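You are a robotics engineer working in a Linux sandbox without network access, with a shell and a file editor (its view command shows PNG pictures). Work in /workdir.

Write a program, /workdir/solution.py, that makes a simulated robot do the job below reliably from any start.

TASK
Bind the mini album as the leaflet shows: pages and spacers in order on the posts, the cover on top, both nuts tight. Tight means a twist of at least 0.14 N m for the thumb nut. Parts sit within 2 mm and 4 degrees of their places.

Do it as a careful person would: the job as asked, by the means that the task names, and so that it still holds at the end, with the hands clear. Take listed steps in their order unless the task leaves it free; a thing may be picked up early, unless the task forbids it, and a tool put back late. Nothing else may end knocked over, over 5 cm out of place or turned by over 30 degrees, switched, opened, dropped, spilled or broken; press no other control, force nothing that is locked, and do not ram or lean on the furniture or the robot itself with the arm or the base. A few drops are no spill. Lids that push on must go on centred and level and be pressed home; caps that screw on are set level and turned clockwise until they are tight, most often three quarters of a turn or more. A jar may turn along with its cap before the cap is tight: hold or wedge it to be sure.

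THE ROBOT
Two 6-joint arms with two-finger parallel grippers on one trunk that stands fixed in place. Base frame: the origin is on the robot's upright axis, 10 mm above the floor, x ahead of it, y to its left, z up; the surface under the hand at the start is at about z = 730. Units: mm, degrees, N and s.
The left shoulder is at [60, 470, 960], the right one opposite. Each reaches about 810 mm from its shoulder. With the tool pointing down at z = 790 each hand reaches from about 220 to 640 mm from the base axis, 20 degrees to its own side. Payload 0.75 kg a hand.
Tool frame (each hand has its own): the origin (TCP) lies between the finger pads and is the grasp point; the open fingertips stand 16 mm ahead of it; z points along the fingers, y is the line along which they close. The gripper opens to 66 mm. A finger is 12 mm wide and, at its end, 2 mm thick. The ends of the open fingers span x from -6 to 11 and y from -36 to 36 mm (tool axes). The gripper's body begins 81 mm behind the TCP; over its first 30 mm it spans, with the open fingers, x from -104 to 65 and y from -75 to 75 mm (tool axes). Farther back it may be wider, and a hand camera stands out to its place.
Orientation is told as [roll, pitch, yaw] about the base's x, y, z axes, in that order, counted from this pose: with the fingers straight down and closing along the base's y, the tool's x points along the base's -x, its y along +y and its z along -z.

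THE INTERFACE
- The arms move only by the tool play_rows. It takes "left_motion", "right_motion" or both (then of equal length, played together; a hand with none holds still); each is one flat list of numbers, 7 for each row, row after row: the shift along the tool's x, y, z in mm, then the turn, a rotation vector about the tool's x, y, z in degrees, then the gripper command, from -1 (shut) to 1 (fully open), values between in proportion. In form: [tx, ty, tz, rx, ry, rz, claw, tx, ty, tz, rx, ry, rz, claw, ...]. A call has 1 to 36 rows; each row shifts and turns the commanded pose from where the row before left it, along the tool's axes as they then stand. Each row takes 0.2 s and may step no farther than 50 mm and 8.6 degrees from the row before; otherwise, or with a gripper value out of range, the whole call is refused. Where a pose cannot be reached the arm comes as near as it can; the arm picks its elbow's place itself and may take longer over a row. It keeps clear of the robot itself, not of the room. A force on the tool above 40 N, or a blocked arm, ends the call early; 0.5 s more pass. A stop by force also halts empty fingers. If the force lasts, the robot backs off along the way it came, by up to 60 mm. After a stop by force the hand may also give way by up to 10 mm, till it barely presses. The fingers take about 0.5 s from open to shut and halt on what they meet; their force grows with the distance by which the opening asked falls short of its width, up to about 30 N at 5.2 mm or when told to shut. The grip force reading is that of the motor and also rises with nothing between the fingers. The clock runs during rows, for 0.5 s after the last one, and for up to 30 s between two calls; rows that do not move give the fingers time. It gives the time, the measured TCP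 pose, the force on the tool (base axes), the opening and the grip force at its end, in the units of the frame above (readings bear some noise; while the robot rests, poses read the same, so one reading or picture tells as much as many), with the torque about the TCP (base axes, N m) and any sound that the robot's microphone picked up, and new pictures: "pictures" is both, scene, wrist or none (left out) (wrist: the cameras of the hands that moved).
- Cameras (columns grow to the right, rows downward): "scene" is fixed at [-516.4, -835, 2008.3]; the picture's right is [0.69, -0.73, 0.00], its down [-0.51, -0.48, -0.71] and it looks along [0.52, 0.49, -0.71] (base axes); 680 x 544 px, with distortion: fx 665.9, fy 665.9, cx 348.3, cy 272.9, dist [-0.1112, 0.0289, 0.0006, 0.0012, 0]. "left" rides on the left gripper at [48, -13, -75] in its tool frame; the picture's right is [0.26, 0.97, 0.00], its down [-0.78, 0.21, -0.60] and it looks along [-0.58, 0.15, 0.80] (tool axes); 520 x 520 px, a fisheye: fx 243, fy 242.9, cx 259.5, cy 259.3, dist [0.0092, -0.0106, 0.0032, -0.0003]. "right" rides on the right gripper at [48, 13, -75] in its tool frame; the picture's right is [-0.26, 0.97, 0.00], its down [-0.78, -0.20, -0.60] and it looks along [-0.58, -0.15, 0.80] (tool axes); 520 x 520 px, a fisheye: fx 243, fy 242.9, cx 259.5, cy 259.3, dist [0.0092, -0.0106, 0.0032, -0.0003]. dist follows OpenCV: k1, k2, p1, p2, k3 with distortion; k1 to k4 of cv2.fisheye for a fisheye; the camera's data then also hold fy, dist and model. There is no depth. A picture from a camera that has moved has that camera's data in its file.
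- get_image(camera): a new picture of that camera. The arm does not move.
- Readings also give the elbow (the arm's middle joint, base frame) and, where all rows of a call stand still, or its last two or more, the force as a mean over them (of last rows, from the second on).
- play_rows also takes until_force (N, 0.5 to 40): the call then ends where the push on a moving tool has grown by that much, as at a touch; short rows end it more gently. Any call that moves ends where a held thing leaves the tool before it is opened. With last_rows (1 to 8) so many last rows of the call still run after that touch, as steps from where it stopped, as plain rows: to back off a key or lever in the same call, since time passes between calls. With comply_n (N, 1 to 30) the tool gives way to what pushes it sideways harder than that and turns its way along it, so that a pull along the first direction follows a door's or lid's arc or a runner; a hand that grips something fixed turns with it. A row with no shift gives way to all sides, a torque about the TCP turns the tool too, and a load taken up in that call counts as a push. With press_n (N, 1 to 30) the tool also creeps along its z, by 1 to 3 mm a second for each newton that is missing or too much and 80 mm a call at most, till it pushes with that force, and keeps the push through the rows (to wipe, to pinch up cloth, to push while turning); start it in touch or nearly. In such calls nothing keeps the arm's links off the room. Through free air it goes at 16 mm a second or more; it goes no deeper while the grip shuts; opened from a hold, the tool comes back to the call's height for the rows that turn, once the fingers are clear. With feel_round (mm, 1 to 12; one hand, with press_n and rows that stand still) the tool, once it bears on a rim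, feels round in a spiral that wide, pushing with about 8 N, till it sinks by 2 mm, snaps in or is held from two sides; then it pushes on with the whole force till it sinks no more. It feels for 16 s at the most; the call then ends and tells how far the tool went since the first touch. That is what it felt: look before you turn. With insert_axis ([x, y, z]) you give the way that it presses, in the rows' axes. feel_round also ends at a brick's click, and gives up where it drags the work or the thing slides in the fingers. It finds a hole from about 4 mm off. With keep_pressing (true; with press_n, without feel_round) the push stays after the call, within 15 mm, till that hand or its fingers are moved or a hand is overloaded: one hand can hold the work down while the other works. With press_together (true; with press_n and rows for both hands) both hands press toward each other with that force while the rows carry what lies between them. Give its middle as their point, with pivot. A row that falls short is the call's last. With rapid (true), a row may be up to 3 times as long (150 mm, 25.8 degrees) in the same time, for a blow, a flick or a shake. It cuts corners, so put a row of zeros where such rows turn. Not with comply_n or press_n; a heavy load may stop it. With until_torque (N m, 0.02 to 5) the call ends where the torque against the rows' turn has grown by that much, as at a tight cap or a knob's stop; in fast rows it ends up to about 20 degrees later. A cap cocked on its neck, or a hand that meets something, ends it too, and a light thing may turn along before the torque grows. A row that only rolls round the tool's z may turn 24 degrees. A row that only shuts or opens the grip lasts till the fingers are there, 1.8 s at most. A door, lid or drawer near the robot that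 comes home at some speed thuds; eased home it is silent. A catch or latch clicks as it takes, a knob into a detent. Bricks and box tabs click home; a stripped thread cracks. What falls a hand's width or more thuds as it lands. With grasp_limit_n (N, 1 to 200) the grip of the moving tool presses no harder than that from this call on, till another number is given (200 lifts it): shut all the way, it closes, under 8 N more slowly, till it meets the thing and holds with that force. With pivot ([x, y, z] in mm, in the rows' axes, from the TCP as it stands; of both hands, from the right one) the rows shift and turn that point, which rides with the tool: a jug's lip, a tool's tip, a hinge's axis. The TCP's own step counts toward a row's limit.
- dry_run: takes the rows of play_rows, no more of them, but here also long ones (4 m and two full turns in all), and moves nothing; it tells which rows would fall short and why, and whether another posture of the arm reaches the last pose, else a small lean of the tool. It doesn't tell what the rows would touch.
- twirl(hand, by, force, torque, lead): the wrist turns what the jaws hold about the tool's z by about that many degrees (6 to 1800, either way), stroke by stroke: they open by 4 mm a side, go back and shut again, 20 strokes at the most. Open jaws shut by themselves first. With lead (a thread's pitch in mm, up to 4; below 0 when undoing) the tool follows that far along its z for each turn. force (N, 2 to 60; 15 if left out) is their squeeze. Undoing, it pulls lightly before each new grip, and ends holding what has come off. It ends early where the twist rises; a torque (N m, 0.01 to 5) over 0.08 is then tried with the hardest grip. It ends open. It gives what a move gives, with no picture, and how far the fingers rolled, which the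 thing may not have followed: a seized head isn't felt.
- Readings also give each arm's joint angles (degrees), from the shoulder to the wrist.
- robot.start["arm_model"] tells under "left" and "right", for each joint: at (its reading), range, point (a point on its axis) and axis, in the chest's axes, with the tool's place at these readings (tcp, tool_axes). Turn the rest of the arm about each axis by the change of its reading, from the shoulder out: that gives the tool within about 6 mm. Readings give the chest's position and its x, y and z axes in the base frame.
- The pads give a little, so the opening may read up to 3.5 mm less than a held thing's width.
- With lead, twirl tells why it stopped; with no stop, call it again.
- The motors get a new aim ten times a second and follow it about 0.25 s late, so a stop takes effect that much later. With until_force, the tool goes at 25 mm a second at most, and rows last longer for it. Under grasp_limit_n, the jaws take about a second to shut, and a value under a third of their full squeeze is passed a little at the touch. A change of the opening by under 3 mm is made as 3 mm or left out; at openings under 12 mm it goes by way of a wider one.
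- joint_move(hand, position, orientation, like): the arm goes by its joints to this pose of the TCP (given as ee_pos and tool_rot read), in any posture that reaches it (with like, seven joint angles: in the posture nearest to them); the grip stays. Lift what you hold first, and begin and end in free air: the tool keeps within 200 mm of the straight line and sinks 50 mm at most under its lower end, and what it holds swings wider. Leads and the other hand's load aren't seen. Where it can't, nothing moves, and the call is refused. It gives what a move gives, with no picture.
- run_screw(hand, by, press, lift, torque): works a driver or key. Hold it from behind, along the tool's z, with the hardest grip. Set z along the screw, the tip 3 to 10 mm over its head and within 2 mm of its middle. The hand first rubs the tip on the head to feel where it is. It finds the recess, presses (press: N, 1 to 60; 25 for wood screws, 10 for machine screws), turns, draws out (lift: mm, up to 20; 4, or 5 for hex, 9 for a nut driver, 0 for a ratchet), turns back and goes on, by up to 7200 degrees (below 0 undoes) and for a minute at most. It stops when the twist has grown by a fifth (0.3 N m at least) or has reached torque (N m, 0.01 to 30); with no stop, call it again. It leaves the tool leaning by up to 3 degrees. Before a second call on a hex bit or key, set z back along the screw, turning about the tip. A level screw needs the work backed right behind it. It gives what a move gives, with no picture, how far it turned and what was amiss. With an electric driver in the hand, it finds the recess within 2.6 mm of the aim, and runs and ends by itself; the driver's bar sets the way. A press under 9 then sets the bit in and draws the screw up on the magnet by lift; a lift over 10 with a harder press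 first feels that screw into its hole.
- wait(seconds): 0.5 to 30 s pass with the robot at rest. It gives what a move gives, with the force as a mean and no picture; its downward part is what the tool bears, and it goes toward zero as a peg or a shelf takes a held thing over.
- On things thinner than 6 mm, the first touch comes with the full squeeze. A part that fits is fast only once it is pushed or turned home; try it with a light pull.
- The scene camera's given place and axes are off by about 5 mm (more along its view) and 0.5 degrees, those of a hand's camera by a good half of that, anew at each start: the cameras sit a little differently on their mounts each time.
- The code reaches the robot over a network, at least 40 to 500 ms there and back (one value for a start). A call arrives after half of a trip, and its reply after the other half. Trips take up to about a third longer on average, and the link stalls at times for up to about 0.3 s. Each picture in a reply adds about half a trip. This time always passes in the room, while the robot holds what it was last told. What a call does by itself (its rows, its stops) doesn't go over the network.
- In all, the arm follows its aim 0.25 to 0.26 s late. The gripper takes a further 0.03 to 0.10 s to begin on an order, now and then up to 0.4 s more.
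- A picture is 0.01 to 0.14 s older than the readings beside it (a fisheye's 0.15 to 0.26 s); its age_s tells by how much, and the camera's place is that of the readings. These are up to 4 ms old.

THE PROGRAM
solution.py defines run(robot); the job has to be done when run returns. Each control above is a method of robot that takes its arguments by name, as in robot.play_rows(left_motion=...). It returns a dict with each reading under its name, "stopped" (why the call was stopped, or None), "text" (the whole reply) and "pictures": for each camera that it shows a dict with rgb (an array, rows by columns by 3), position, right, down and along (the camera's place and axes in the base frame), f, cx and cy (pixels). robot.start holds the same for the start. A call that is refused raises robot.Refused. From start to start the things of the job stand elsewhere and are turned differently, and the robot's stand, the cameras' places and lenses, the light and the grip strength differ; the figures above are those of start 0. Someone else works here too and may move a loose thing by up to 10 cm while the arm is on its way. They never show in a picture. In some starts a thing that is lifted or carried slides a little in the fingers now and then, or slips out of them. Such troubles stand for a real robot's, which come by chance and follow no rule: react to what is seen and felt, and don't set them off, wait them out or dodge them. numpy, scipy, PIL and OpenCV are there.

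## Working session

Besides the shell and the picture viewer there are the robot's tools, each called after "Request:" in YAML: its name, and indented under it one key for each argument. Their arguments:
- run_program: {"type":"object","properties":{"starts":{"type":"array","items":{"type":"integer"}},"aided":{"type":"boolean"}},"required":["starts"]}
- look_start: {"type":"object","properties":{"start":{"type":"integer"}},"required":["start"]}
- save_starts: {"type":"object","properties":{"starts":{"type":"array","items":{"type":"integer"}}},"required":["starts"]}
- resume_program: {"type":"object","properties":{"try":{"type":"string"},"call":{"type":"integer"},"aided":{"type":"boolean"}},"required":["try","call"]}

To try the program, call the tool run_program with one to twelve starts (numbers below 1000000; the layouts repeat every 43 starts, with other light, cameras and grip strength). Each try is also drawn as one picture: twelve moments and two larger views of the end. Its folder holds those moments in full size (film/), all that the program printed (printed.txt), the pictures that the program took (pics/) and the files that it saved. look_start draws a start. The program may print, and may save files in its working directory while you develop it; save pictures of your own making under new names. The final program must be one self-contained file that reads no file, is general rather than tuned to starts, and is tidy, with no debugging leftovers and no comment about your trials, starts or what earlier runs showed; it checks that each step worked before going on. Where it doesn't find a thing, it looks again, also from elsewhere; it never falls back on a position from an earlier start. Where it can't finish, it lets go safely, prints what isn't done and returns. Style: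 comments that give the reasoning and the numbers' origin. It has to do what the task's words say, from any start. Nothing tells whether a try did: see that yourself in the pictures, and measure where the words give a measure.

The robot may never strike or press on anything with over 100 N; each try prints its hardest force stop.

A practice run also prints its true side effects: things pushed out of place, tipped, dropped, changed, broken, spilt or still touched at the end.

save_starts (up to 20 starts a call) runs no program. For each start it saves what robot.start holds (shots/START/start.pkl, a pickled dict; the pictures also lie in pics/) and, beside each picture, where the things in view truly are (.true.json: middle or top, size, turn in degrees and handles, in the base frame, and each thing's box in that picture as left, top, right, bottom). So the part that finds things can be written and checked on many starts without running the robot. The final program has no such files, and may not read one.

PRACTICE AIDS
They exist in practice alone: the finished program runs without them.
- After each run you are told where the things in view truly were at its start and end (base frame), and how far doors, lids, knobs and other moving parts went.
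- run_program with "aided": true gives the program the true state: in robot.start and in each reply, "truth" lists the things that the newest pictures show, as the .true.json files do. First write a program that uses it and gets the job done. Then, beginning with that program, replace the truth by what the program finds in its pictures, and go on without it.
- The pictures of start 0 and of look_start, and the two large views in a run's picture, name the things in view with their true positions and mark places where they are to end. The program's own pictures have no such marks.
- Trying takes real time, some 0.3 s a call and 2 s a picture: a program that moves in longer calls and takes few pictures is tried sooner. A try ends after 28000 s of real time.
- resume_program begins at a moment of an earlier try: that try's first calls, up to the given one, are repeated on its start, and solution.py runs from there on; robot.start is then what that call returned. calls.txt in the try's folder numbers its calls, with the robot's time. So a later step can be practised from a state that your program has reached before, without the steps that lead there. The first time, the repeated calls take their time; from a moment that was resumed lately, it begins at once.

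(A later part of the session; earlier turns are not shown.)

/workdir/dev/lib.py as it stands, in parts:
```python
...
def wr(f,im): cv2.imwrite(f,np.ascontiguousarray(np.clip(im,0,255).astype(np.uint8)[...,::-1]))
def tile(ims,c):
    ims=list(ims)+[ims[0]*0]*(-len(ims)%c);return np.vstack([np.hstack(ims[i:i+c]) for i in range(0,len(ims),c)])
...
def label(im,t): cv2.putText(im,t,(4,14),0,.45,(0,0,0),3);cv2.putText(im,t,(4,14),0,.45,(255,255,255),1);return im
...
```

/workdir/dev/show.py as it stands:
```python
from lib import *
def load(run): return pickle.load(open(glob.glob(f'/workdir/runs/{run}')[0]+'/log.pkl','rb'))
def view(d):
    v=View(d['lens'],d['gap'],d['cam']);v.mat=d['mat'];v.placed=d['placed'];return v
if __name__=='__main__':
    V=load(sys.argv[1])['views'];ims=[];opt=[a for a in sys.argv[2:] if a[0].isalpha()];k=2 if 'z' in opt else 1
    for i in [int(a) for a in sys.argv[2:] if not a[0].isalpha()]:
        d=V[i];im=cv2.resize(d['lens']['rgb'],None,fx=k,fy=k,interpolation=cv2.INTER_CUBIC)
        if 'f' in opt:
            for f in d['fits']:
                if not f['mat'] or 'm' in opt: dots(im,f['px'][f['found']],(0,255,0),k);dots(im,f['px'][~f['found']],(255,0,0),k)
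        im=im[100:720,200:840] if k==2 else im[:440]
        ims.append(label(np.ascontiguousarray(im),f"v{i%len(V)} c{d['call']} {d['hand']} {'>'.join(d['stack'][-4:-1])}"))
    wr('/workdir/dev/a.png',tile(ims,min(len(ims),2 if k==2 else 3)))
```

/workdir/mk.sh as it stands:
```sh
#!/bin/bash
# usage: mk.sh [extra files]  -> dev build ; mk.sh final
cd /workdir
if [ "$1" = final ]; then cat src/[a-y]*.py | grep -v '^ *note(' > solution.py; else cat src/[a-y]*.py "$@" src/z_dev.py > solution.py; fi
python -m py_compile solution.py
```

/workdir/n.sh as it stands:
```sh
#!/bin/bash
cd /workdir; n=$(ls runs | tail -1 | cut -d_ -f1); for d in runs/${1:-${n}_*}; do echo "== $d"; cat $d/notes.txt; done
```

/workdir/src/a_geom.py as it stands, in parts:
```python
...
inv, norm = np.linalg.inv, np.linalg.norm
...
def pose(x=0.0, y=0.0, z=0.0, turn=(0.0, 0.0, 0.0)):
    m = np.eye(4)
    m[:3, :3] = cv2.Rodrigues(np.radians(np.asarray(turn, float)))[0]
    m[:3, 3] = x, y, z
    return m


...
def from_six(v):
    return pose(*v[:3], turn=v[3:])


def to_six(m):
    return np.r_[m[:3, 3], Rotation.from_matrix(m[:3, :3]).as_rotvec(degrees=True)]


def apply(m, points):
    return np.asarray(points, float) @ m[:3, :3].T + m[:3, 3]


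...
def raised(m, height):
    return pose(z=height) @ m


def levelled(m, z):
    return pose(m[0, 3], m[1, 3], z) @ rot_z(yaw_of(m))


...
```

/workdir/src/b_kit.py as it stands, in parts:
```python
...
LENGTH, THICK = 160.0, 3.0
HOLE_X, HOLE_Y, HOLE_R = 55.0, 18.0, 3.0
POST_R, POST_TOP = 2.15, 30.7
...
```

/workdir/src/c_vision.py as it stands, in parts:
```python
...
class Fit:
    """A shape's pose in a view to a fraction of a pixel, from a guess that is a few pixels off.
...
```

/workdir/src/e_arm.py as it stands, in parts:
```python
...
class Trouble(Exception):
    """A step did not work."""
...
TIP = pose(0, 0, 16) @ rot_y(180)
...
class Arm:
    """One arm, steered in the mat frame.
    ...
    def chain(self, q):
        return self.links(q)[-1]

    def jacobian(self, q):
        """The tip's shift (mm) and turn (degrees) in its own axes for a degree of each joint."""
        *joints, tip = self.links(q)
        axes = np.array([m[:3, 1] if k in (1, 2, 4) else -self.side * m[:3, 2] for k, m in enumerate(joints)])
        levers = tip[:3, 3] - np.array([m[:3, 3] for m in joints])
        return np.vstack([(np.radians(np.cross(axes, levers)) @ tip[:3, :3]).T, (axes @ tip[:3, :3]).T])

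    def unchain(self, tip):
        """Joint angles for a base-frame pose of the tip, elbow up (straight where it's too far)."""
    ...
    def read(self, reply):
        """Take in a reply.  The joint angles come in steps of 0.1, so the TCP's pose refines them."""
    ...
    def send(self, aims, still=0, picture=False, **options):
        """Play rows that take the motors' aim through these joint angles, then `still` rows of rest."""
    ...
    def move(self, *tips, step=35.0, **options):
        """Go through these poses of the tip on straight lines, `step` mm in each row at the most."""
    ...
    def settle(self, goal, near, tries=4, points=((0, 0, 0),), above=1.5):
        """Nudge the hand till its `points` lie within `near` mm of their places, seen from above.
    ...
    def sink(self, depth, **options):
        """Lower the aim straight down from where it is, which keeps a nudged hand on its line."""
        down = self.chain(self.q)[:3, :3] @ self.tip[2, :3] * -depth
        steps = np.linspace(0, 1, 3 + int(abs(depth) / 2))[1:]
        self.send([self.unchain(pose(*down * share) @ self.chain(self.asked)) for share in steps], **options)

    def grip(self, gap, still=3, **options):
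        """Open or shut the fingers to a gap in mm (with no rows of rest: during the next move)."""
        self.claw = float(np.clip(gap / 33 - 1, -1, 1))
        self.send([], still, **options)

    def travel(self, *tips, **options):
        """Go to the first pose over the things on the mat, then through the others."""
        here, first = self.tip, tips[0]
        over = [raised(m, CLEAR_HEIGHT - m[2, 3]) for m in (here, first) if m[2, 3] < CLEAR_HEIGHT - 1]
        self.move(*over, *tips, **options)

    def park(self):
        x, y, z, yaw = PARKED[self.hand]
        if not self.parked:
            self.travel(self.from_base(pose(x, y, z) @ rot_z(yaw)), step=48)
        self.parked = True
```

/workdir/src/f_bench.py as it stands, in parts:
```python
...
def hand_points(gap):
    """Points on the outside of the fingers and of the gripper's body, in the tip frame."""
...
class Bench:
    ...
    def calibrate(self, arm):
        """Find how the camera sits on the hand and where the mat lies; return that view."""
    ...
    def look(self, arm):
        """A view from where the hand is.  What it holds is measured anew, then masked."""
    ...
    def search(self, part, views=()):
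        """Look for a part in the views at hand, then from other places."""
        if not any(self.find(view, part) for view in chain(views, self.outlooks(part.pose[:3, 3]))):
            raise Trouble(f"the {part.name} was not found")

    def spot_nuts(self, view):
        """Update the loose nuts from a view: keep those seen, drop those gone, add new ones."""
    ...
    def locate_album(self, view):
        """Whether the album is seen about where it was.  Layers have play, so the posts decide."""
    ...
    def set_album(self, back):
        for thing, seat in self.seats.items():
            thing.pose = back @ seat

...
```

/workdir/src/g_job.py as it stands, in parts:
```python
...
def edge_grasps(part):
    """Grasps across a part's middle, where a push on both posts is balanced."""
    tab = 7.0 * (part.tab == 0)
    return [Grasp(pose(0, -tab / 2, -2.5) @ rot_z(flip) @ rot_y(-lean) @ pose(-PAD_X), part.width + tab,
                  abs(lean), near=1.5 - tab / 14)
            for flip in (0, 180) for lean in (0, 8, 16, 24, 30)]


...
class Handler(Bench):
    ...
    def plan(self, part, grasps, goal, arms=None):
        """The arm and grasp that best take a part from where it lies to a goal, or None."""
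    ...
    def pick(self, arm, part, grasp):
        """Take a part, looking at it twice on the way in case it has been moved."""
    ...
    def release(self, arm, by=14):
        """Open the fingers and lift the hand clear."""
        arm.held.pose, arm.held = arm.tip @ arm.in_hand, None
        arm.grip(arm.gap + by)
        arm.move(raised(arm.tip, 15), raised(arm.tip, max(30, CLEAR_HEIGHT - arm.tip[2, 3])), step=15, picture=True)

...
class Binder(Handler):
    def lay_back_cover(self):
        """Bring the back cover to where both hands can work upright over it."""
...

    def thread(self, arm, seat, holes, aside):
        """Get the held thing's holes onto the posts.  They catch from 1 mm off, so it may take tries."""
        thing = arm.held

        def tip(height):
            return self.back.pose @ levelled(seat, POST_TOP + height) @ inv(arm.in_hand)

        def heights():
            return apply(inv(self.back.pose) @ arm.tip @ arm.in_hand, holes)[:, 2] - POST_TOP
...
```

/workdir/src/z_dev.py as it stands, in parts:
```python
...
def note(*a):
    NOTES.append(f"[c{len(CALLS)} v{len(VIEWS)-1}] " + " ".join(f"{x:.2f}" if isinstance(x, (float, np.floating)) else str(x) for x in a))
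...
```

```bash
cd /workdir && ./n.sh
```

```text
== runs/025_start2
[c41 v-1] joint 4
[c41 v-1]  aim [ 0.06  0.12  0.18  0.24  0.3   0.36  0.42  0.48  0.54  0.6   0.66  0.72  0.66  0.6   0.54  0.48  0.42  0.36  0.3   0.24  0.18  0.12  0.06  0.   -0.06 -0.12 -0.18 -0.24 -0.3  -0.36 -0.42 -0.48 -0.54 -0.6  -0.66 -0.72]
[c41 v-1]  q   [-0.     0.031  0.081  0.206  0.206  0.206  0.206  0.187  0.28   0.28   0.651  0.671  0.671  0.891  0.891  0.891  0.69   0.685  0.685  0.685  0.685  0.685  0.585  0.487  0.483  0.482  0.474  0.474  0.477  0.477  0.488
  0.497  0.5    0.089 -0.09  -0.09 ]
[c41 v-1]  others [0.033 0.032 1.304 0.271 0.891 0.124]
[c79 v-1] joint 3
[c79 v-1]  aim [ 0.06  0.12  0.18  0.24  0.3   0.36  0.42  0.48  0.54  0.6   0.66  0.72  0.66  0.6   0.54  0.48  0.42  0.36  0.3   0.24  0.18  0.12  0.06 -0.   -0.06 -0.12 -0.18 -0.24 -0.3  -0.36 -0.42 -0.48 -0.54 -0.6  -0.66 -0.72]
[c79 v-1]  q   [-0.004 -0.006 -0.01  -0.011 -0.011 -0.011 -0.008  0.298  0.297  0.308  0.297  0.297  0.297  0.297  0.297  0.297  0.297  0.308  0.308  0.298  0.094  0.094  0.094  0.094  0.093 -0.116 -0.182 -0.182 -0.182 -0.182 -0.398
 -0.398 -0.398 -0.398 -0.58  -0.58 ]
[c79 v-1]  others [0.053 0.038 0.706 0.58  0.317 0.324]
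[c117 v-1] joint 0
[c117 v-1]  aim [ 0.03  0.06  0.09  0.12  0.15  0.18  0.21  0.24  0.27  0.3   0.33  0.36  0.33  0.3   0.27  0.24  0.21  0.18  0.15  0.12  0.09  0.06  0.03  0.   -0.03 -0.06 -0.09 -0.12 -0.15 -0.18 -0.21 -0.24 -0.27 -0.3  -0.33 -0.36]
[c117 v-1]  q   [ 0.013  0.01   0.01   0.01   0.023  0.076  0.076  0.08   0.092  0.092  0.189  0.189  0.189  0.189  0.189  0.189  0.189  0.189  0.189  0.189  0.189  0.189  0.189  0.113  0.016  0.01   0.01   0.01  -0.09  -0.18  -0.187
 -0.193 -0.196 -0.199 -0.205 -0.201]
[c117 v-1]  others [0.205 0.03  0.516 0.189 0.385 0.199]
[c143 v-1] joint 5
[c143 v-1]  aim [ 0.06  0.12  0.18  0.24  0.3   0.36  0.42  0.48  0.42  0.36  0.3   0.24  0.18  0.12  0.06  0.   -0.06 -0.12 -0.18 -0.24 -0.3  -0.36 -0.42 -0.48]
[c143 v-1]  q   [-0.004 -0.004 -0.004  0.297  0.295  0.301  0.3    0.3    0.302  0.302  0.302  0.302  0.302  0.302  0.302  0.303 -0.197 -0.197 -0.198 -0.198 -0.197 -0.197 -0.197 -0.197]
[c143 v-1]  others [0.094 0.037 0.198 0.025 0.108 0.303]
[c181 v-1] joint 2
[c181 v-1]  aim [ 0.1  0.2  0.3  0.4  0.5  0.6  0.7  0.8  0.9  1.   1.1  1.2  1.1  1.   0.9  0.8  0.7  0.6  0.5  0.4  0.3  0.2  0.1  0.  -0.1 -0.2 -0.3 -0.4 -0.5 -0.6 -0.7 -0.8 -0.9 -1.  -1.1 -1.2]
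[c181 v-1]  q   [-0.012 -0.012  0.013  0.015  0.015  0.015  0.02  -0.014 -0.014  0.016  0.505  1.117  1.126  1.121  0.915  0.414  0.41   0.41   0.41  -0.169 -0.166 -0.182 -0.182 -0.182 -0.384 -0.599 -0.579 -0.579 -0.6   -0.977 -1.264
 -1.275 -1.277 -1.277 -1.277 -1.367]
[c181 v-1]  others [0.018 0.028 1.367 0.018 0.534 0.004]
[c225 v-1] joint 1
[c225 v-1]  aim [ 0.15  0.3   0.45  0.6   0.75  0.9   1.05  1.2   1.35  1.5   1.65  1.8   1.95  2.1   1.95  1.8   1.65  1.5   1.35  1.2   1.05  0.9   0.75  0.6   0.45  0.3   0.15  0.   -0.15 -0.3  -0.45 -0.6  -0.75 -0.9  -1.05 -1.2
 -1.35 -1.5  -1.65 -1.8  -1.95 -2.1 ]
[c225 v-1]  q   [-0.    -0.     0.005  0.02   0.011  0.011  0.012  0.38   0.387  0.568  0.592  1.06   1.379  1.381  1.379  1.381  1.376  1.375  1.378  1.386  1.378  1.388  1.383  1.383  1.41   1.392  1.393  1.393  1.37   1.37   1.37
  1.246  1.104  1.054  0.852  0.515  0.313  0.313  0.077 -0.046 -0.038 -0.206]
[c225 v-1]  others [0.087 1.41  1.311 0.24  0.819 0.132]
[c225 v-1] cpu 0.73
```

```bash
cd /workdir/dev && cat > y4.py <<'E'
from show import *
C=load('025*2')['calls']
class R: start=C[0][2]
a=Arm(R,'right');np.set_printoptions(precision=2,linewidth=250)
for lo,hi in ((3,41),(79,117),(181,225)):
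    Q=[];F=[]
    for n,k,r in C[lo:hi]: a.read(r);Q.append(a.q.copy());F.append(r['right_ft_force'])
    print((np.array(Q)-Q[1]).T[[0,1,2,4]].round(1));print(np.reshape(C[lo+3][1]['right_motion'],(-1,7)),np.reshape(C[lo+4][1]['right_motion'],(-1,7)))
print(C[50][2]['text'])
E
python y4.py; sed -n 5,9p ../runs/025_start2/calls.txt
```

```text
[[ 0.   0.   0.   0.  -0.  -0.  -0.  -0.  -0.  -0.  -0.  -0.   0.   0.   0.   0.   0.   0.  -0.  -0.  -0.  -0.  -0.  -0.  -0.   0.   0.   0.   0.   0.   0.   0.   0.   0.   0.   0.   0.   0. ]
 [-0.   0.   0.   0.  -0.  -0.  -0.  -0.  -0.  -0.  -0.  -0.   0.   0.   0.  -0.  -0.  -0.  -0.  -0.  -0.  -0.  -0.  -0.  -0.  -0.  -0.  -0.  -0.  -0.  -0.  -0.   0.  -0.  -0.  -0.  -0.  -0. ]
 [ 0.1  0.   0.  -0.1 -0.1 -0.3 -0.3 -0.3 -0.3 -0.3 -0.3 -0.3 -0.3 -0.3 -0.3 -0.6 -0.6 -0.6 -0.6 -0.6 -0.6 -0.6 -0.6 -0.6 -0.6 -0.6 -0.7 -0.7 -0.7 -0.7 -0.8 -0.8 -1.  -1.2 -1.2 -1.3 -1.2 -1.2]
 [-0.1  0.  -0.   0.   0.1  0.2  0.2  0.2  0.2  0.2  0.3  0.3  0.7  0.7  0.7  0.9  0.9  0.9  0.7  0.7  0.7  0.7  0.7  0.7  0.6  0.5  0.5  0.5  0.5  0.5  0.5  0.5  0.5  0.5  0.5  0.1 -0.1 -0.1]]
[[ 0.2   0.1  -0.   -0.02  0.05  0.    1.  ]] [[ 0.2   0.1  -0.   -0.02  0.05 -0.    1.  ]]
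[[ 0.1  0.   0.   0.   0.   0.   0.   0.1  0.1  0.1  0.1  0.1  0.2  0.2  0.2  0.2  0.2  0.2  0.2  0.2  0.2  0.2  0.2  0.2  0.2  0.1  0.   0.   0.   0.  -0.1 -0.2 -0.2 -0.2 -0.2 -0.2 -0.2 -0.2]
 [-0.   0.  -0.  -0.  -0.  -0.  -0.  -0.  -0.  -0.  -0.  -0.  -0.  -0.  -0.  -0.  -0.  -0.  -0.  -0.  -0.  -0.  -0.  -0.  -0.  -0.  -0.  -0.  -0.  -0.  -0.  -0.  -0.  -0.  -0.   0.   0.   0. ]
 [ 0.3  0.  -0.4 -0.4 -0.4 -0.4 -0.4 -0.4 -0.4 -0.4 -0.4 -0.4 -0.4 -0.4 -0.4 -0.4 -0.4 -0.4 -0.4 -0.4 -0.4 -0.4 -0.4 -0.4 -0.4 -0.4 -0.4 -0.4 -0.4 -0.4 -0.4 -0.4 -0.4 -0.4 -0.4 -0.4 -0.4 -0.5]
 [-0.1  0.   0.3  0.3  0.3  0.3  0.3  0.3  0.3  0.3  0.3  0.3  0.3  0.3  0.3  0.3  0.3  0.3  0.3  0.3  0.3  0.3  0.3  0.3  0.3  0.3  0.3  0.3  0.3  0.3  0.3  0.3  0.3  0.3  0.3  0.3  0.3  0.4]]
[[-0.1   0.3  -0.   -0.   -0.   -0.03  1.  ]] [[-0.1   0.3  -0.   -0.   -0.   -0.03  1.  ]]
[[ 0.1  0.  -0.  -0.  -0.   0.   0.   0.   0.   0.   0.   0.   0.   0.   0.   0.1  0.   0.1  0.1  0.1  0.1  0.1  0.1  0.1  0.1  0.1  0.1  0.1  0.   0.   0.1  0.1  0.1  0.1  0.1  0.1  0.1  0.1  0.   0.   0.1  0.   0.   0. ]
 [ 0.   0.  -0.  -0.   0.   0.   0.   0.   0.   0.4  0.4  0.6  0.6  1.1  1.4  1.4  1.4  1.4  1.4  1.4  1.4  1.4  1.4  1.4  1.4  1.4  1.4  1.4  1.4  1.4  1.4  1.4  1.4  1.2  1.1  1.1  0.9  0.5  0.3  0.3  0.1 -0.  -0.  -0.2]
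 [-0.1  0.  -0.  -0.  -0.1 -0.2 -0.3 -0.3 -0.3 -0.3 -0.3 -0.3 -0.3 -0.5 -0.7 -0.7 -0.7 -0.7 -1.  -1.2 -1.2 -1.2 -1.1 -1.1 -1.1 -1.1 -1.3 -1.3 -1.3 -1.3 -1.3 -1.3 -1.3 -1.1 -1.  -1.  -1.  -1.  -0.9 -0.9 -0.8 -0.8 -0.9 -0.9]
 [-0.1  0.   0.   0.   0.1  0.1  0.1  0.1  0.   0.   0.   0.   0.   0.1  0.2  0.2  0.2  0.2  0.6  0.8  0.8  0.5  0.5  0.7  0.6  0.6  0.7  0.7  0.7  0.7  0.6  0.6  0.7  0.3  0.2  0.3  0.5  0.4  0.3  0.3  0.4  0.3  0.6  0.6]]
[[ 0.3   0.2   1.4  -0.06  0.14 -0.    1.  ]] [[ 0.3   0.2   1.4  -0.06  0.14 -0.    1.  ]]
time: 55.0
left_ee_pos: [348.6, 388.9, 975.6]
left_tool_rot: [-0.9, -0.6, -44.7]
left_ft_force: [6.5, -3.2, 2.0]
left_ft_torque: [-0.02, 0.14, 0.04]
left_finger_gap: 66.0
left_finger_force: 0.0
left_joint angles: [15.0, -8.8, 0.0, 116.3, 1.1, 72.3, -30.1]
left_elbow: [73.0, 467.0, 1265.9]
right_ee_pos: [299.8, 9.8, 820.1]
right_tool_rot: [-0.5, 0.0, 87.8]
right_ft_force: [-1.3, -1.4, 1.0]
right_ft_torque: [-0.09, -0.01, 0.04]
right_finger_gap: 66.0
right_finger_force: 0.1
right_joint angles: [63.6, 45.5, 0.0, 65.6, -0.5, 68.7, -24.0]
right_elbow: [174.1, -241.1, 1128.0]
right joints allow a turn about the tool's z of: [200.0, -150.0]
chest position: [0.1, 0.0, 960.0]
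chest axes: [[1.0, 0.0, 0.0], [0.0, 1.0, 0.0], [0.0, 0.0, 1.0]]
5 17.5 s play_rows
6 18.3 s play_rows
7 19.1 s play_rows
8 19.8 s play_rows
9 20.8 s play_rows
```

```bash
cd /workdir/dev && cat > y5.py <<'E'
from show import *
C=load('025*2')['calls']
class R: start=pickle.load(open('../shots/2/start.pkl','rb'))
a=Arm(R,'right');np.set_printoptions(precision=2,linewidth=250)
at=a.chain(a.q)@inv(TIP);D=[]
for n,k,r in C:
    if 'right_motion' in k:
        for x in np.reshape(k['right_motion'],(-1,7)): at=at@from_six(x[:6])
    a.read(r);T=a.chain(a.q);J=a.jacobian(a.q);F=np.array(r['right_ft_force'])@T[:3,:3];M=np.array(r['right_ft_torque'])@T[:3,:3]+np.cross([0,0,.016],F)
    tau=-(np.degrees(J[:3]).T@F/1000+J[3:].T@M)
    D.append(np.r_[a.q,a.unchain(at@TIP)-a.q,tau])
D=np.array(D)
ims=[]
for j in range(6):
    x,y=D[2:,6+j],D[2:,12+j];p=np.polyfit(x,y,1);print(j,p,np.std(y-np.polyval(p,x)),np.std(y-np.polyval(p,x))/p[0])
    im=np.full((170,1400,3),255,np.uint8);im[85]=180
    for v,col in ((D[2:,j]-np.median(D[2:,j]),(0,0,0)),(x,(255,0,0)),(y/p[0],(0,0,255))):
        cv2.polylines(im,[np.c_[np.arange(len(v))*6,85-v*(45 if j in(1,2) else 90)].astype(np.int32)],False,col,1,cv2.LINE_AA)
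    ims.append(label(im,f'j{j} black q, red aim-q, blue torque'))
wr('a.png',tile(ims,1))
E
python y5.py
```

```text
0 [ 0.7  -0.01] 0.32179287382022304 0.4587350488422019
1 [ 0.51 -0.18] 1.0017065752004732 1.970752217669
2 [ 1.62 -1.12] 1.7067811321670976 1.0561461177063705
3 [ 0.22 -0.03] 0.12523981400325768 0.5687919398027718
4 [-0.21 -0.48] 1.093638407857588 -5.088020051816659
5 [-0.04  0.01] 0.025931387373565862 -0.7098303299594321
```

View /workdir/dev/a.png

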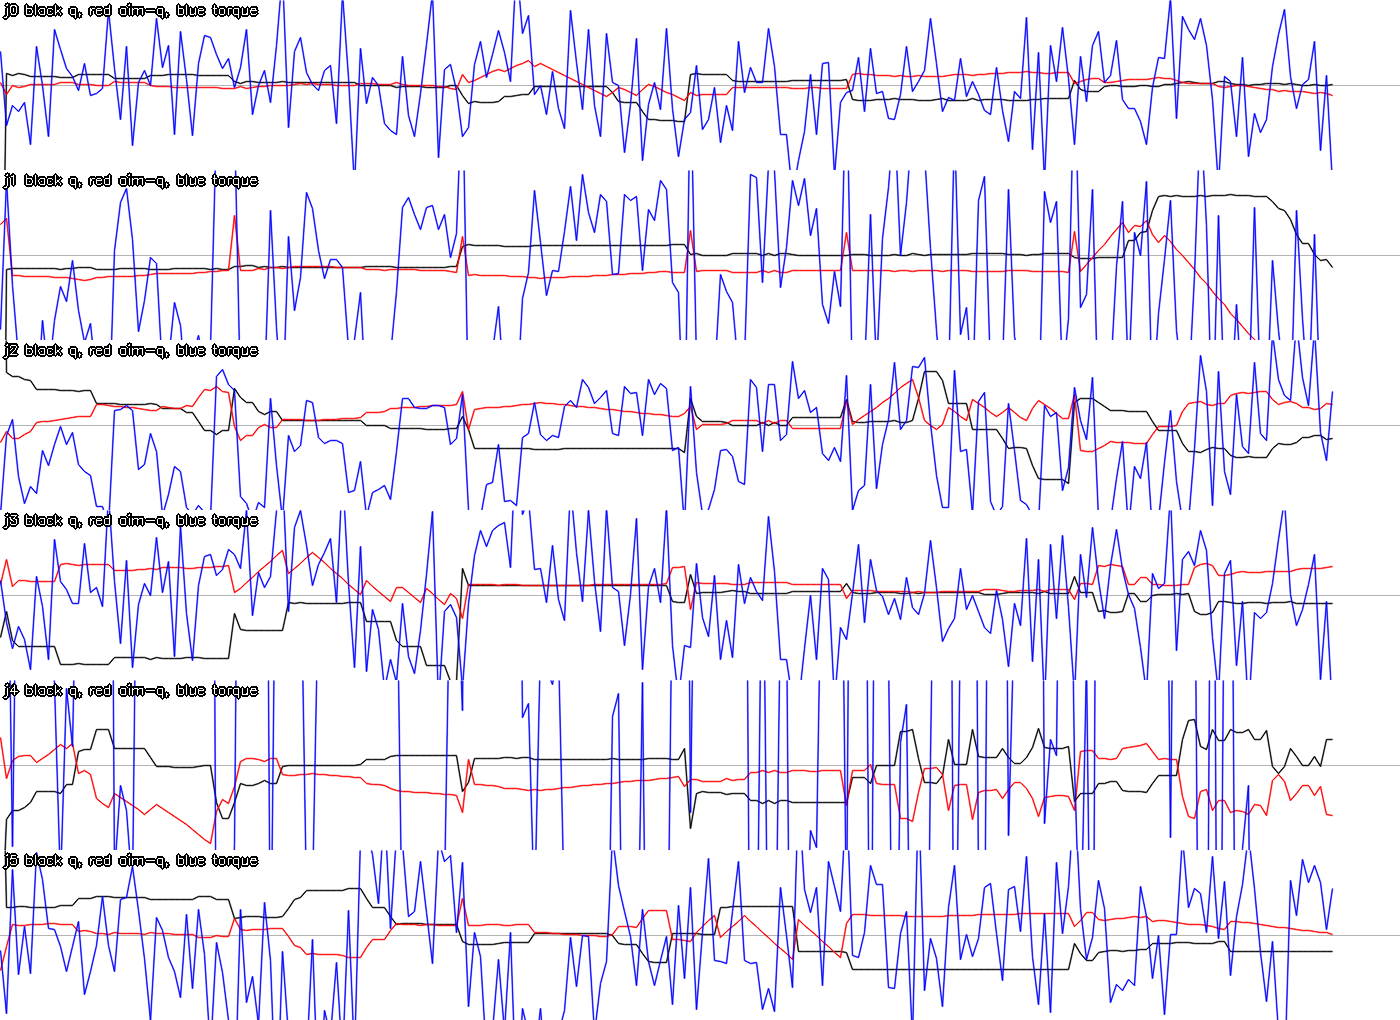

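```bash
cd /workdir && cat > dev/x3.py <<'E'
def run(robot):
    s = Binder(robot)
    for a in s.arms: a.park()
    views = [s.calibrate(a) for a in s.arms]
    for p in s.parts: s.search(p, views if p.pose[0, 3] < 0 else views[::-1])
    s.spot_nuts(views[0])
    s.lay_back_cover()
    part = s.parts[1]; seat = pose(0, 0, 3)
    arm, grasp = s.plan(part, edge_grasps(part), s.back.pose @ levelled(seat, POST_TOP + 8))
    s.pick(arm, part, grasp)
    holes = [[x, part.hole_y, 0] for x in (-HOLE_X, HOLE_X)]
    aside = s.back.pose[:3, :3] @ [-30 * arm.side, 20 + part.width, 0]
    def tip(height): return s.back.pose @ levelled(seat, POST_TOP + height) @ inv(arm.in_hand)
    def st(): return (apply(inv(s.back.pose) @ arm.tip @ arm.in_hand, holes) - holes - [0, 0, POST_TOP]).ravel()
    def dither(r, n=14, per=5):
        aims = []
        for k in range(1, n + 1):
            a = 2 * np.pi * k / per; e = r * min(0.4 + 0.6 * k / (n - 3), (n - k) / 2)
            aims.append(arm.asked + e * np.array([0, 0, 0, np.sin(a), np.cos(a), -0.4 * np.sin(a)]))
        arm.send(aims)
    for k in range(10):
        arm.travel(pose(*aside) @ tip(24), picture=True)
        s.locate_album(s.look(arm))
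        arm.move(tip(22), tip(12), step=20, picture=True); s.look(arm)
        arm.move(tip(2), step=5); note('T hover', st())
        arm.sink(st()[2] + 5); note('T   peck', st())
        for r in (0.7, 1.1, 1.5):
            if st()[2] > -3: dither(r); note('T   dither', r, st())
        s.look(arm); note('T   seen', st())
        arm.move(raised(arm.tip, 16), step=6)
    arm.travel(pose(*aside) @ tip(24), picture=True)
E
./mk.sh dev/x3.py
```

```text
(no output)
```

Request:
run_program:
  starts: [2,3]

```text
start 2: the program ran to its end; ended at 158 s after 88 calls; force stops 0; side effects: al blue is still touched; picture: runs/026_start2/film.png
truly, at the start (base frame, mm): album back cover middle [484.0, -11.0, 771.0], turned -93.0 degrees; album page middle [521.0, -218.0, 759.0], turned -93.0 degrees; spacer strip middle [373.0, 199.0, 757.0], turned -93.0 degrees; album page middle [450.0, 195.0, 759.0], turned -93.0 degrees; spacer strip middle [354.0, -211.0, 757.0], turned -93.0 degrees; album page middle [540.0, 191.0, 757.0], turned -93.0 degrees; album front cover middle [434.0, -214.0, 757.0], turned -93.0 degrees; thumb nut middle [273.0, -202.0, 755.0], turned 172.0 degrees; thumb nut middle [323.0, 217.0, 755.0], turned -27.0 degrees; album project board middle [424.0, -9.0, 747.0], turned -93.0 degrees
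truly, at the end (base frame, mm): album back cover middle [296.0, 9.0, 763.0], turned -91.0 degrees; album page middle [363.0, -22.0, 804.0], turned -91.0 degrees; spacer strip middle [373.0, 199.0, 757.0], turned -93.0 degrees; album page middle [450.0, 195.0, 759.0], turned -93.0 degrees; spacer strip middle [354.0, -211.0, 757.0], turned -93.0 degrees; album page middle [540.0, 191.0, 757.0], turned -93.0 degrees; album front cover middle [434.0, -214.0, 757.0], turned -93.0 degrees; thumb nut middle [273.0, -202.0, 755.0], turned 172.0 degrees; thumb nut middle [323.0, 217.0, 755.0], turned -27.0 degrees; album project board middle [424.0, -9.0, 747.0], turned -93.0 degrees; album leaflet middle [761.0, -91.0, 872.0], turned -98.0 degrees

start 3: the program ran to its end; ended at 147 s after 89 calls; force stops 0; side effects: al blue is still touched; picture: runs/026_start3/film.png
truly, at the start (base frame, mm): album back cover middle [454.0, 17.0, 773.0], turned -98.0 degrees; album page middle [471.0, -193.0, 761.0], turned -98.0 degrees; spacer strip middle [363.0, 236.0, 759.0], turned -98.0 degrees; album page middle [439.0, 226.0, 761.0], turned -98.0 degrees; spacer strip middle [306.0, -170.0, 759.0], turned -98.0 degrees; album page middle [528.0, 213.0, 759.0], turned -98.0 degrees; album front cover middle [386.0, -181.0, 759.0], turned -98.0 degrees; thumb nut middle [261.0, -69.0, 756.0], turned -134.0 degrees; thumb nut middle [527.0, -195.0, 756.0], turned -22.0 degrees; album project board middle [394.0, 25.0, 749.0], turned -98.0 degrees; tree layer middle [456.0, -579.0, 799.0], turned -98.0 degrees; battery light bar middle [410.0, -573.0, 757.0], turned -98.0 degrees
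truly, at the end (base frame, mm): album back cover middle [280.0, 20.0, 765.0], turned -102.0 degrees; album page middle [346.0, -31.0, 816.0], turned -97.0 degrees; spacer strip middle [363.0, 236.0, 759.0], turned -98.0 degrees; album page middle [439.0, 225.0, 761.0], turned -98.0 degrees; spacer strip middle [306.0, -170.0, 759.0], turned -98.0 degrees; album page middle [528.0, 213.0, 759.0], turned -98.0 degrees; album front cover middle [386.0, -181.0, 759.0], turned -98.0 degrees; thumb nut middle [257.0, -68.0, 756.0], turned -133.0 degrees; album project board middle [394.0, 25.0, 749.0], turned -98.0 degrees; album leaflet middle [760.0, -24.0, 873.0], turned -89.0 degrees
```

```bash
cd /workdir; ./n.sh | grep -E '==|T |album|!!|Trouble' | sed 's/^\[[^]]*\]//' | sed 's/posts.*//' | cut -c1-90
```

```text
== runs/026_start2
   album 0.97 0.92 [ 0.04 -0.06  0.1  -0.07  0.01  0.12] 
 T hover [1.34 0.3  0.36 1.33 0.24 1.39]
 T   peck [-0.45  0.69 -1.94 -0.45  0.62 -1.42]
 T   dither 0.70 [-1.52  1.32 -6.4  -1.52  1.1  -7.06]
 T   seen [-1.2   1.53 -6.86 -1.2   1.34 -6.51]
   album 1.00 0.97 [-1.06  1.8   0.08 -0.08  0.01 -0.02] 
 T hover [-1.35  0.59  3.18 -1.35  0.58  3.05]
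 T   peck [-2.39  1.06 -0.07 -2.39  0.94 -0.67]
 T   dither 0.70 [-2.78 -0.8  -7.74 -2.78 -0.57 -8.5 ]
 T   seen [-2.45 -0.72 -8.96 -2.45 -0.66 -8.71]
   album 0.99 0.97 [-1.65 -1.29  0.11 -0.07  0.02  0.17] 
 T hover [-0.28 -0.09  1.44 -0.28 -0.14  1.23]
 T   peck [-0.31 -0.26 -3.25 -0.31 -0.31 -3.63]
 T   seen [-0.57  0.08 -3.32 -0.57 -0.06 -3.69]
   album 1.00 0.97 [ 0.58 -0.19  0.11 -0.07  0.01 -0.08] 
 T hover [0.7  0.62 1.59 0.7  1.32 2.04]
 T   peck [ 1.15 -0.21 -7.08  1.15  0.21 -6.07]
 T   seen [ 1.    0.01 -6.76  0.99  0.25 -5.33]
   album 0.97 0.93 [ 0.65  0.18  0.08 -0.07 -0.02  0.15] 
 T hover [ 0.39 -0.07  0.7   0.39 -0.07  0.74]
 T   peck [-1.25 -0.38 -3.62 -1.25 -0.39 -4.19]
 T   seen [-1.1  -0.32 -3.47 -1.1  -0.27 -3.97]
   album 0.97 0.97 [-0.47 -0.03  0.09 -0.07  0.02 -0.02] 
 T hover [0.39 0.27 1.1  0.39 0.18 1.32]
 T   peck [-0.66  0.58 -2.71 -0.66  0.51 -2.91]
 T   dither 0.70 [-1.99  0.04 -5.14 -2.    0.26 -5.96]
 T   seen [-1.77  0.15 -5.28 -1.77  0.3  -5.97]
   album 0.98 0.97 [-1.56 -0.07  0.13 -0.08  0.01  0.18] 
 T hover [-0.74  0.91  2.25 -0.74  1.29  2.17]
 T   peck [-0.81  0.32 -1.49 -0.82  0.78 -1.58]
 T   dither 0.70 [-0.67 -0.09 -7.64 -0.67  0.69 -7.75]
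 T   seen [-0.51  0.45 -8.73 -0.53  0.92 -6.84]
   album 0.96 0.97 [-0.69  0.36  0.1  -0.08  0.01  0.39] 
 T hover [0.38 0.69 1.81 0.38 0.47 1.75]
 T   peck [-0.15  0.22 -4.41 -0.15  0.11 -4.4 ]
 T   seen [-0.1   0.6  -4.56 -0.1   0.39 -4.35]
   album 0.99 0.97 [ 0.01  0.02  0.09 -0.08  0.01 -0.01] 
 T hover [ 1.5   0.65 -0.12  1.5   0.94  0.08]
 T   peck [ 0.25  0.73 -0.94  0.25  0.6  -0.87]
 T   dither 0.70 [-0.05  0.35 -6.8  -0.05 -0.06 -6.69]
 T   seen [ 0.13  0.56 -6.65  0.13  0.12 -6.63]
   album 1.00 0.97 [ 0.22  0.16  0.12 -0.08  0.   -0.12] 
 T hover [ 1.96 -0.07  0.1   1.95 -0.11  1.01]
 T   peck [ 0.91  0.52 -5.2   0.91  0.46 -4.39]
 T   seen [ 0.75  0.44 -5.15  0.75  0.28 -4.23]
== runs/026_start3
   album 0.89 0.77 [ 0.21 -0.24  0.1  -0.03 -0.02  0.1 ] 
 T hover [ 1.87  2.17 -0.57  1.87  2.14 -0.  ]
 T   peck [ 1.44  2.58 -4.41  1.44  2.52 -3.97]
 T   seen [ 1.53  2.06 -5.16  1.53  1.98 -4.6 ]
   album not seen 0.33 0.33 22.62
 T hover [ 2.19  0.2  -1.75  2.18  0.07 -0.54]
 T   peck [ 1.84  0.26 -4.24  1.84 -0.07 -3.21]
 T   seen [ 2.08  0.2  -4.34  2.08 -0.14 -3.22]
   album not seen 0.37 0.26 27.73
 T hover [1.52 0.57 0.64 1.51 0.91 1.31]
 T   peck [ 1.04  0.88 -5.75  1.04  1.26 -5.09]
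 T   seen [ 1.31  0.86 -5.16  1.3   1.3  -4.59]
   album not seen 0.38 0.20 28.09
 T hover [0.35 0.84 2.51 0.35 0.84 2.52]
 T   peck [-0.91  0.43 -4.71 -0.91  0.58 -4.82]
 T   seen [-0.91  0.51 -4.81 -0.91  0.61 -4.65]
   album not seen 0.34 0.20 25.01
 T hover [ 0.56 -0.03  2.46  0.56  0.62  2.77]
 T   peck [ 0.8   1.21 -6.51  0.8   1.9  -6.01]
 T   seen [ 0.68  1.55 -5.72  0.67  2.28 -4.78]
   album not seen 0.42 0.22 30.23
 T hover [-0.25  0.65  2.82 -0.25  0.89  2.39]
 T   peck [-0.64  1.42 -3.06 -0.65  0.9  -3.67]
 T   seen [-0.58  1.21 -5.36 -0.64  0.76 -1.66]
   album not seen 0.37 0.20 27.92
 T hover [0.96 0.94 2.32 0.96 0.78 2.56]
 T   peck [ 1.58  1.76 -6.72  1.58  1.75 -6.44]
 T   seen [ 1.27  1.71 -6.42  1.27  1.58 -5.75]
   album not seen 0.52 0.31 38.34
 T hover [ 1.48  0.1  -1.55  1.47 -0.09 -0.42]
 T   peck [ 1.54  0.62 -3.81  1.53  0.34 -2.65]
 T   seen [ 1.35  0.44 -3.27  1.35  0.2  -2.16]
   album not seen 0.48 0.31 38.04
 T hover [ 0.57 -1.97 -1.23  0.57 -1.36 -0.48]
 T   peck [ 0.27 -1.89 -3.77  0.27 -1.28 -3.06]
 T   seen [ 0.14 -2.14 -3.76  0.14 -1.55 -3.05]
   album not seen 0.52 0.34 40.59
 T hover [ 0.86 -0.3   0.45  0.86 -1.03  0.75]
 T   peck [ 0.19 -0.66 -5.02  0.19 -1.45 -4.74]
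 T   seen [ 0.32 -1.05 -4.84  0.32 -1.74 -4.48]
```

```bash
cd /workdir && python - <<'E'
p='src/e_arm.py';s=open(p).read()
s=s.replace('''    def grip(self, gap''','''    def dither(self, size, **options):
        """Circle the wrist a few times, by up to `size` degrees (3.8 mm a degree, less its friction)."""
        k = np.arange(1, 15)
        swing = size * np.minimum(0.4 + 0.055 * k, (14 - k) / 2) * np.exp(0.4j * np.pi * k)
        unturn = -np.cos(np.radians(self.q[4]))                 # the forearm's roll also turns the hand
        self.send([self.asked + [0, 0, 0, s.imag, s.real, unturn * s.imag] for s in swing], **options)

    def grip(self, gap''')
open(p,'w').write(s)
p='src/g_job.py';s=open(p).read()
s=s[:s.index("    def thread(")]+'''    def work_down(self, arm, depth, extra=1.0):
        """Sink the hand by `depth`, dithering wherever it sticks.  Returns whether it got there.

        The arm gives 0.5 N for each mm that it is held back.  At some 8 N a page is levered out of
        the fingers, so the aim never runs more than 7 mm ahead.
        """
        aim = arm.tip[2, 3]
        goal, sizes = aim - depth, [0.7, 0.9, 1.2, 1.5]
        while arm.tip[2, 3] > goal:
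            lower = max(arm.tip[2, 3] - 7, min(goal - extra, aim - 2))
            if lower < aim - 1.5:
                arm.sink(aim - lower)
                aim = lower
            elif sizes:
                arm.dither(sizes.pop(0))
            else:
                return False
            note('   down', len(sizes), aim - goal, arm.tip[2, 3] - goal)
        return True

    def thread(self, arm, seat, holes, aside):
        """Get the held thing's holes onto the posts.

        It hides the posts when over them, so they are measured from `aside`.  The holes catch from
        1 mm off, which is about the arm's scatter; dithering under a light push does the rest.
        """
        thing = arm.held

        def tip(height):
            return self.back.pose @ levelled(seat, POST_TOP + height) @ inv(arm.in_hand)

        def heights():
            return apply(inv(self.back.pose) @ arm.tip @ arm.in_hand, holes)[:, 2] - POST_TOP

        for _ in range(6):
            arm.travel(pose(*aside) @ tip(24), picture=True)
            if not self.locate_album(self.look(arm)):
                raise Trouble("the album is not where it was")
            arm.move(tip(22), tip(13), step=20, picture=True)
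            self.look(arm)
            arm.move(tip(3), step=5)
            arm.settle(tip(2), 1.5, 2, apply(arm.in_hand, holes), above=4)
            note('  hover', to_six(inv(tip(0) @ arm.in_hand) @ arm.tip @ arm.in_hand))
            self.work_down(arm, heights().mean() + 4)
            self.look(arm)
            note(' peck', heights(), to_six(inv(tip(0) @ arm.in_hand) @ thing.pose))
            if heights().max() < -2:
                return
            arm.move(raised(arm.tip, 10 - heights().min()), step=6)
        raise Trouble(f"the {thing.name} did not go onto the posts")

    def add_layer(self, part):
        seat = pose(0, HOLE_Y - part.hole_y, THICK * len(self.seats))
        plan = self.plan(part, edge_grasps(part), self.back.pose @ levelled(seat, POST_TOP + 8))
        if not plan:
            raise Trouble(f"the {part.name} is out of reach")
        arm, grasp = plan
        self.pick(arm, part, grasp)
        holes = [[x, part.hole_y, 0] for x in (-HOLE_X, HOLE_X)]
        aside = self.back.pose[:3, :3] @ [-30 * arm.side, 20 + part.width, 0]
        self.thread(arm, seat, holes, aside)
        lowest = np.vstack([apply(part.pose, part.bodies[0]), apply(arm.tip, hand_points(arm.gap))])[:, 2].min()
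        self.work_down(arm, lowest - (self.back.pose @ seat)[2, 3] - 1.5)
        note('  low', to_six(inv(self.back.pose @ seat) @ arm.tip @ arm.in_hand))
        self.release(arm, 10)
        self.seats[part] = seat
        self.set_album(levelled(part.pose @ inv(seat), self.back.pose[2, 3]))
        view = self.look(arm)
        self.locate_album(view)
        fit = Fit(view, view.mat @ part.pose, part.shape, (3, 3, 3, 3, 3, 3))
        note('LAYER', part.name, fit.share, to_six(inv(view.mat @ part.pose) @ fit.seen))
'''
open(p,'w').write(s)
E
./mk.sh dev/x2.py
```

```text
(no output)
```

Request:
run_program:
  starts: [2]

```text
start 2: the program ran to its end; ended at 263 s after 136 calls; force stops 0; side effects: none; picture: runs/027_start2/film.png
truly, at the start (base frame, mm): album back cover middle [484.0, -11.0, 771.0], turned -93.0 degrees; album page middle [521.0, -218.0, 759.0], turned -93.0 degrees; spacer strip middle [373.0, 199.0, 757.0], turned -93.0 degrees; album page middle [450.0, 195.0, 759.0], turned -93.0 degrees; spacer strip middle [354.0, -211.0, 757.0], turned -93.0 degrees; album page middle [540.0, 191.0, 757.0], turned -93.0 degrees; album front cover middle [434.0, -214.0, 757.0], turned -93.0 degrees; thumb nut middle [273.0, -202.0, 755.0], turned 172.0 degrees; thumb nut middle [323.0, 217.0, 755.0], turned -27.0 degrees; album project board middle [424.0, -9.0, 747.0], turned -93.0 degrees
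truly, at the end (base frame, mm): album back cover middle [289.0, 3.0, 763.0], turned -93.0 degrees; album page middle [285.0, 4.0, 754.0], turned -93.0 degrees; album page middle [285.0, 3.0, 760.0], turned -93.0 degrees; album page middle [285.0, 4.0, 765.0], turned -93.0 degrees; album front cover middle [289.0, 3.0, 768.0], turned -93.0 degrees; thumb nut middle [273.0, -202.0, 755.0], turned 172.0 degrees; battery light bar middle [482.0, -586.0, 756.0], turned -93.0 degrees; tree layer middle [529.0, -589.0, 798.0], turned -93.0 degrees; scalloped mount middle [577.0, -591.0, 798.0], turned -93.0 degrees; grass layer middle [627.0, -594.0, 798.0], turned -93.0 degrees; sky layer middle [672.0, -597.0, 798.0], turned -93.0 degrees
```

```bash
cd /workdir; ./n.sh | sed -n '/pick blue/,$p' | grep -v -E 'held 0.[789]|locate' | cut -c1-130
```

```text
[c30 v13] pick blue page right [ -3.    0.   -2.5   0.    0.  180. ]
[c34 v15]   at [  -3.12    1.04   -1.66    0.03    0.19 -179.87] [1.8, 1.8, 3.4]
[c35 v15]   gap 48.80 26.60
[c37 v17]   album 1.00 0.97 [-0.01  0.06  0.09 -0.07 -0.    0.15] posts 1.00 [0.03 0.06 0.04]
[c39 v18]   hover [ 0.69  0.28  1.7   0.07 -0.21 -0.05]
[c40 v18]    down 4 -1.00 -0.41
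[c41 v19]  peck [-4.81 -3.94] [ 0.9   0.46 -4.37 -0.03 -0.45 -0.16]
[c42 v19]    down 4 13.05 13.79
[c43 v19]    down 4 6.79 13.28
[c44 v19]    down 3 6.79 13.12
[c45 v19]    down 2 6.79 12.84
[c46 v19]    down 1 6.79 7.53
[c47 v19]    down 1 0.53 1.91
[c48 v19]    down 1 -1.47 0.39
[c49 v19]    down 1 -3.47 -0.75
[c49 v19]   low [-1.81  1.67  2.49  0.15  0.32 -0.2 ]
[c51 v20]   album 0.89 0.88 [-0.12 -0.64  0.    0.01  0.01 -0.4 ] posts 0.74 [ 0.18 -0.09 -0.29]
[c51 v20] LAYER blue page 0.90 [-0.17  0.1  -0.01  0.13  0.02  0.29]
[c51 v20] pick first spacer right [ -3.    0.   -2.5   0.    0.  180. ]
[c54 v22]   at [ -3.84   0.12  -1.82   0.23   0.17 179.73] [1.0, 1.3, 3.8]
[c55 v22]   gap 12.90 27.20
[c57 v24]   album 0.81 0.74 [ 0.28 -0.17  0.01  0.02 -0.    0.58] posts 0.61 [0.19 0.2  0.14]
[c59 v25]   hover [ 0.04 -0.48  2.42  0.03 -0.21  0.1 ]
[c60 v25]    down 4 -0.58 -0.20
[c61 v26]  peck [-4.38 -3.83] [ 0.   -0.58 -4.1   0.   -0.29  0.19]
[c62 v26]    down 4 9.48 9.99
[c63 v26]    down 4 2.99 2.59
[c64 v26]    down 4 -1.00 -0.94
[c64 v26]   low [-0.11 -0.69  3.19 -0.04 -0.37  0.27]
[c66 v27]   album 0.86 0.65 [-0.16 -3.55 -0.05  0.    0.01  0.01] posts 0.43 [-0.36  0.42 -0.12]
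[c66 v27] LAYER first spacer 0.86 [ 0.37 -0.4  -0.25  0.29  0.16  0.14]
[c66 v27] pick yellow page left [ 3.  -3.5 -2.5  0.   0.   0. ]
[c70 v29]   at [ 3.24 -3.22 -1.41  0.07  0.03  0.02] [1.1, -2.4, 3.3]
[c71 v29]   gap 55.90 27.10
[c73 v31]   album 0.86 0.73 [ 0.2  -0.46  0.1   0.01 -0.04 -0.12] posts 0.81 [ 0.04  0.2  -0.09]
[c76 v32]   hover [-0.55  1.14  2.28  0.3   0.06  0.12]
[c77 v32]    down 4 -0.63 0.25
[c78 v32]    down 4 -2.63 -0.93
[c79 v33]  peck [-5.63 -5.36] [ 0.67  0.47 -5.54  0.16 -0.14  0.03]
[c80 v33]    down 4 4.89 4.61
[c81 v33]    down 4 -1.00 -0.96
[c81 v33]   low [ 1.52  1.01  3.31  0.22 -0.25  0.02]
[c83 v34]   album 0.93 0.91 [ 0.08 -0.21  0.08 -0.01 -0.05  0.01] posts 0.63 [ 0.38 -0.45  0.29]
[c83 v34] LAYER yellow page 0.94 [-0.44  0.44  0.15 -0.12 -0.14 -0.3 ]
[c83 v34] pick second spacer left [ 3.   0.  -2.5  0.   0.   0. ]
[c88 v36]   at [ 2.88 -0.81 -3.2  -0.16  0.19  0.1 ] [0.4, 0.5, 3.8]
[c89 v36]   gap 12.90 27.10
[c91 v38]   album 0.87 0.85 [-0.54  0.11  0.03  0.    0.01 -0.5 ] posts 0.62 [-0.09 -0.1   0.07]
[c93 v39]   hover [-0.22 -0.31  2.38  0.03  0.26 -0.03]
[c94 v39]    down 4 -0.62 0.24
[c95 v39]    down 4 -2.62 -2.84
[c96 v40]  peck [-6.43 -6.86] [-0.2  -1.41 -6.64 -2.38  0.23 -0.03]
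[c97 v40]    down 4 -0.12 0.42
[c98 v40]    down 4 -2.12 -1.28
[c98 v40]   low [-0.71 -1.85  3.89 -2.41  0.12 -0.03]
[c100 v41]   album 0.85 0.71 [-0.08 -2.26  0.05 -0.   -0.03  0.07] posts 0.75 [-0.05 -0.13  0.06]
[c100 v41] LAYER second spacer 0.88 [-0.02  0.05 -0.06 -2.03 -0.28 -0.07]
[c100 v41] pick green page left [ 3.   0.  -2.5  0.   0.   0. ]
[c105 v43]   at [ 4.21  0.23 -2.1   0.07 -0.09 -0.18] [0.8, -1.1, 1.8]
[c106 v43]   gap 48.80 27.30
[c108 v45]   album 0.57 0.40 [-0.07 -0.18  0.    0.    0.   -0.27] posts 0.64 [ 0.24  0.1  -0.07]
[c110 v46]   hover [-0.52  1.09  2.81  0.46  0.35  0.1 ]
[c111 v46]    down 4 -0.05 -0.21
[c112 v47]  peck [-4.05 -4.31] [-0.48 -0.72 -4.23  0.15  0.14 -0.06]
[c113 v47]    down 4 0.31 0.65
[c114 v47]    down 4 -1.69 -2.19
[c114 v47]   low [-1.36 -1.74  1.99 -0.05  0.29 -0.04]
[c116 v48]   album 0.93 0.93 [ 0.48  0.98  0.09 -0.02 -0.03  0.06] posts 0.75 [-0.26 -0.37 -0.07]
[c116 v48] LAYER green page 0.93 [ 0.2   0.36  0.22 -0.46 -0.09  0.05]
[c116 v48] pick front cover right [ -3.    0.   -2.5   0.    0.  180. ]
[c121 v50]   at [ -2.78  -0.33  -3.88  -0.29  -0.04 179.93] [-7.5, -6.1, 2.1]
[c122 v50]   gap 48.60 27.00
[c124 v52]   album 0.90 0.78 [ 0.52  0.16  0.07  0.   -0.    0.24] posts 0.70 [0.33 0.21 0.14]
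[c128 v53]   hover [-1.51  0.64  0.47  0.21  0.17 -0.01]
[c129 v53]    down 4 -1.00 4.10
[c130 v53]    down 4 -2.90 3.69
[c131 v53]    down 3 -2.90 -2.27
[c132 v54]  peck [-6.72 -5.52] [-0.59  1.62 -6.2   0.25 -0.62 -0.24]
[c133 v54]    down 4 -1.00 -1.11
[c133 v54]   low [ 0.18  1.13  4.02  0.14 -0.87 -0.23]
[c135 v55]   album 0.93 0.87 [-0.24  0.42  0.45  0.01 -0.06  0.02] posts 0.62 [ 0.3  -0.33 -0.2 ]
[c135 v55] LAYER front cover 0.90 [-0.43  0.25  0.85  0.23 -0.37  0.14]
[c136 v55] STATE [  -4.8  -135.74    0.13    0.      0.     -0.54]
[c136 v55] cpu 5.73
```

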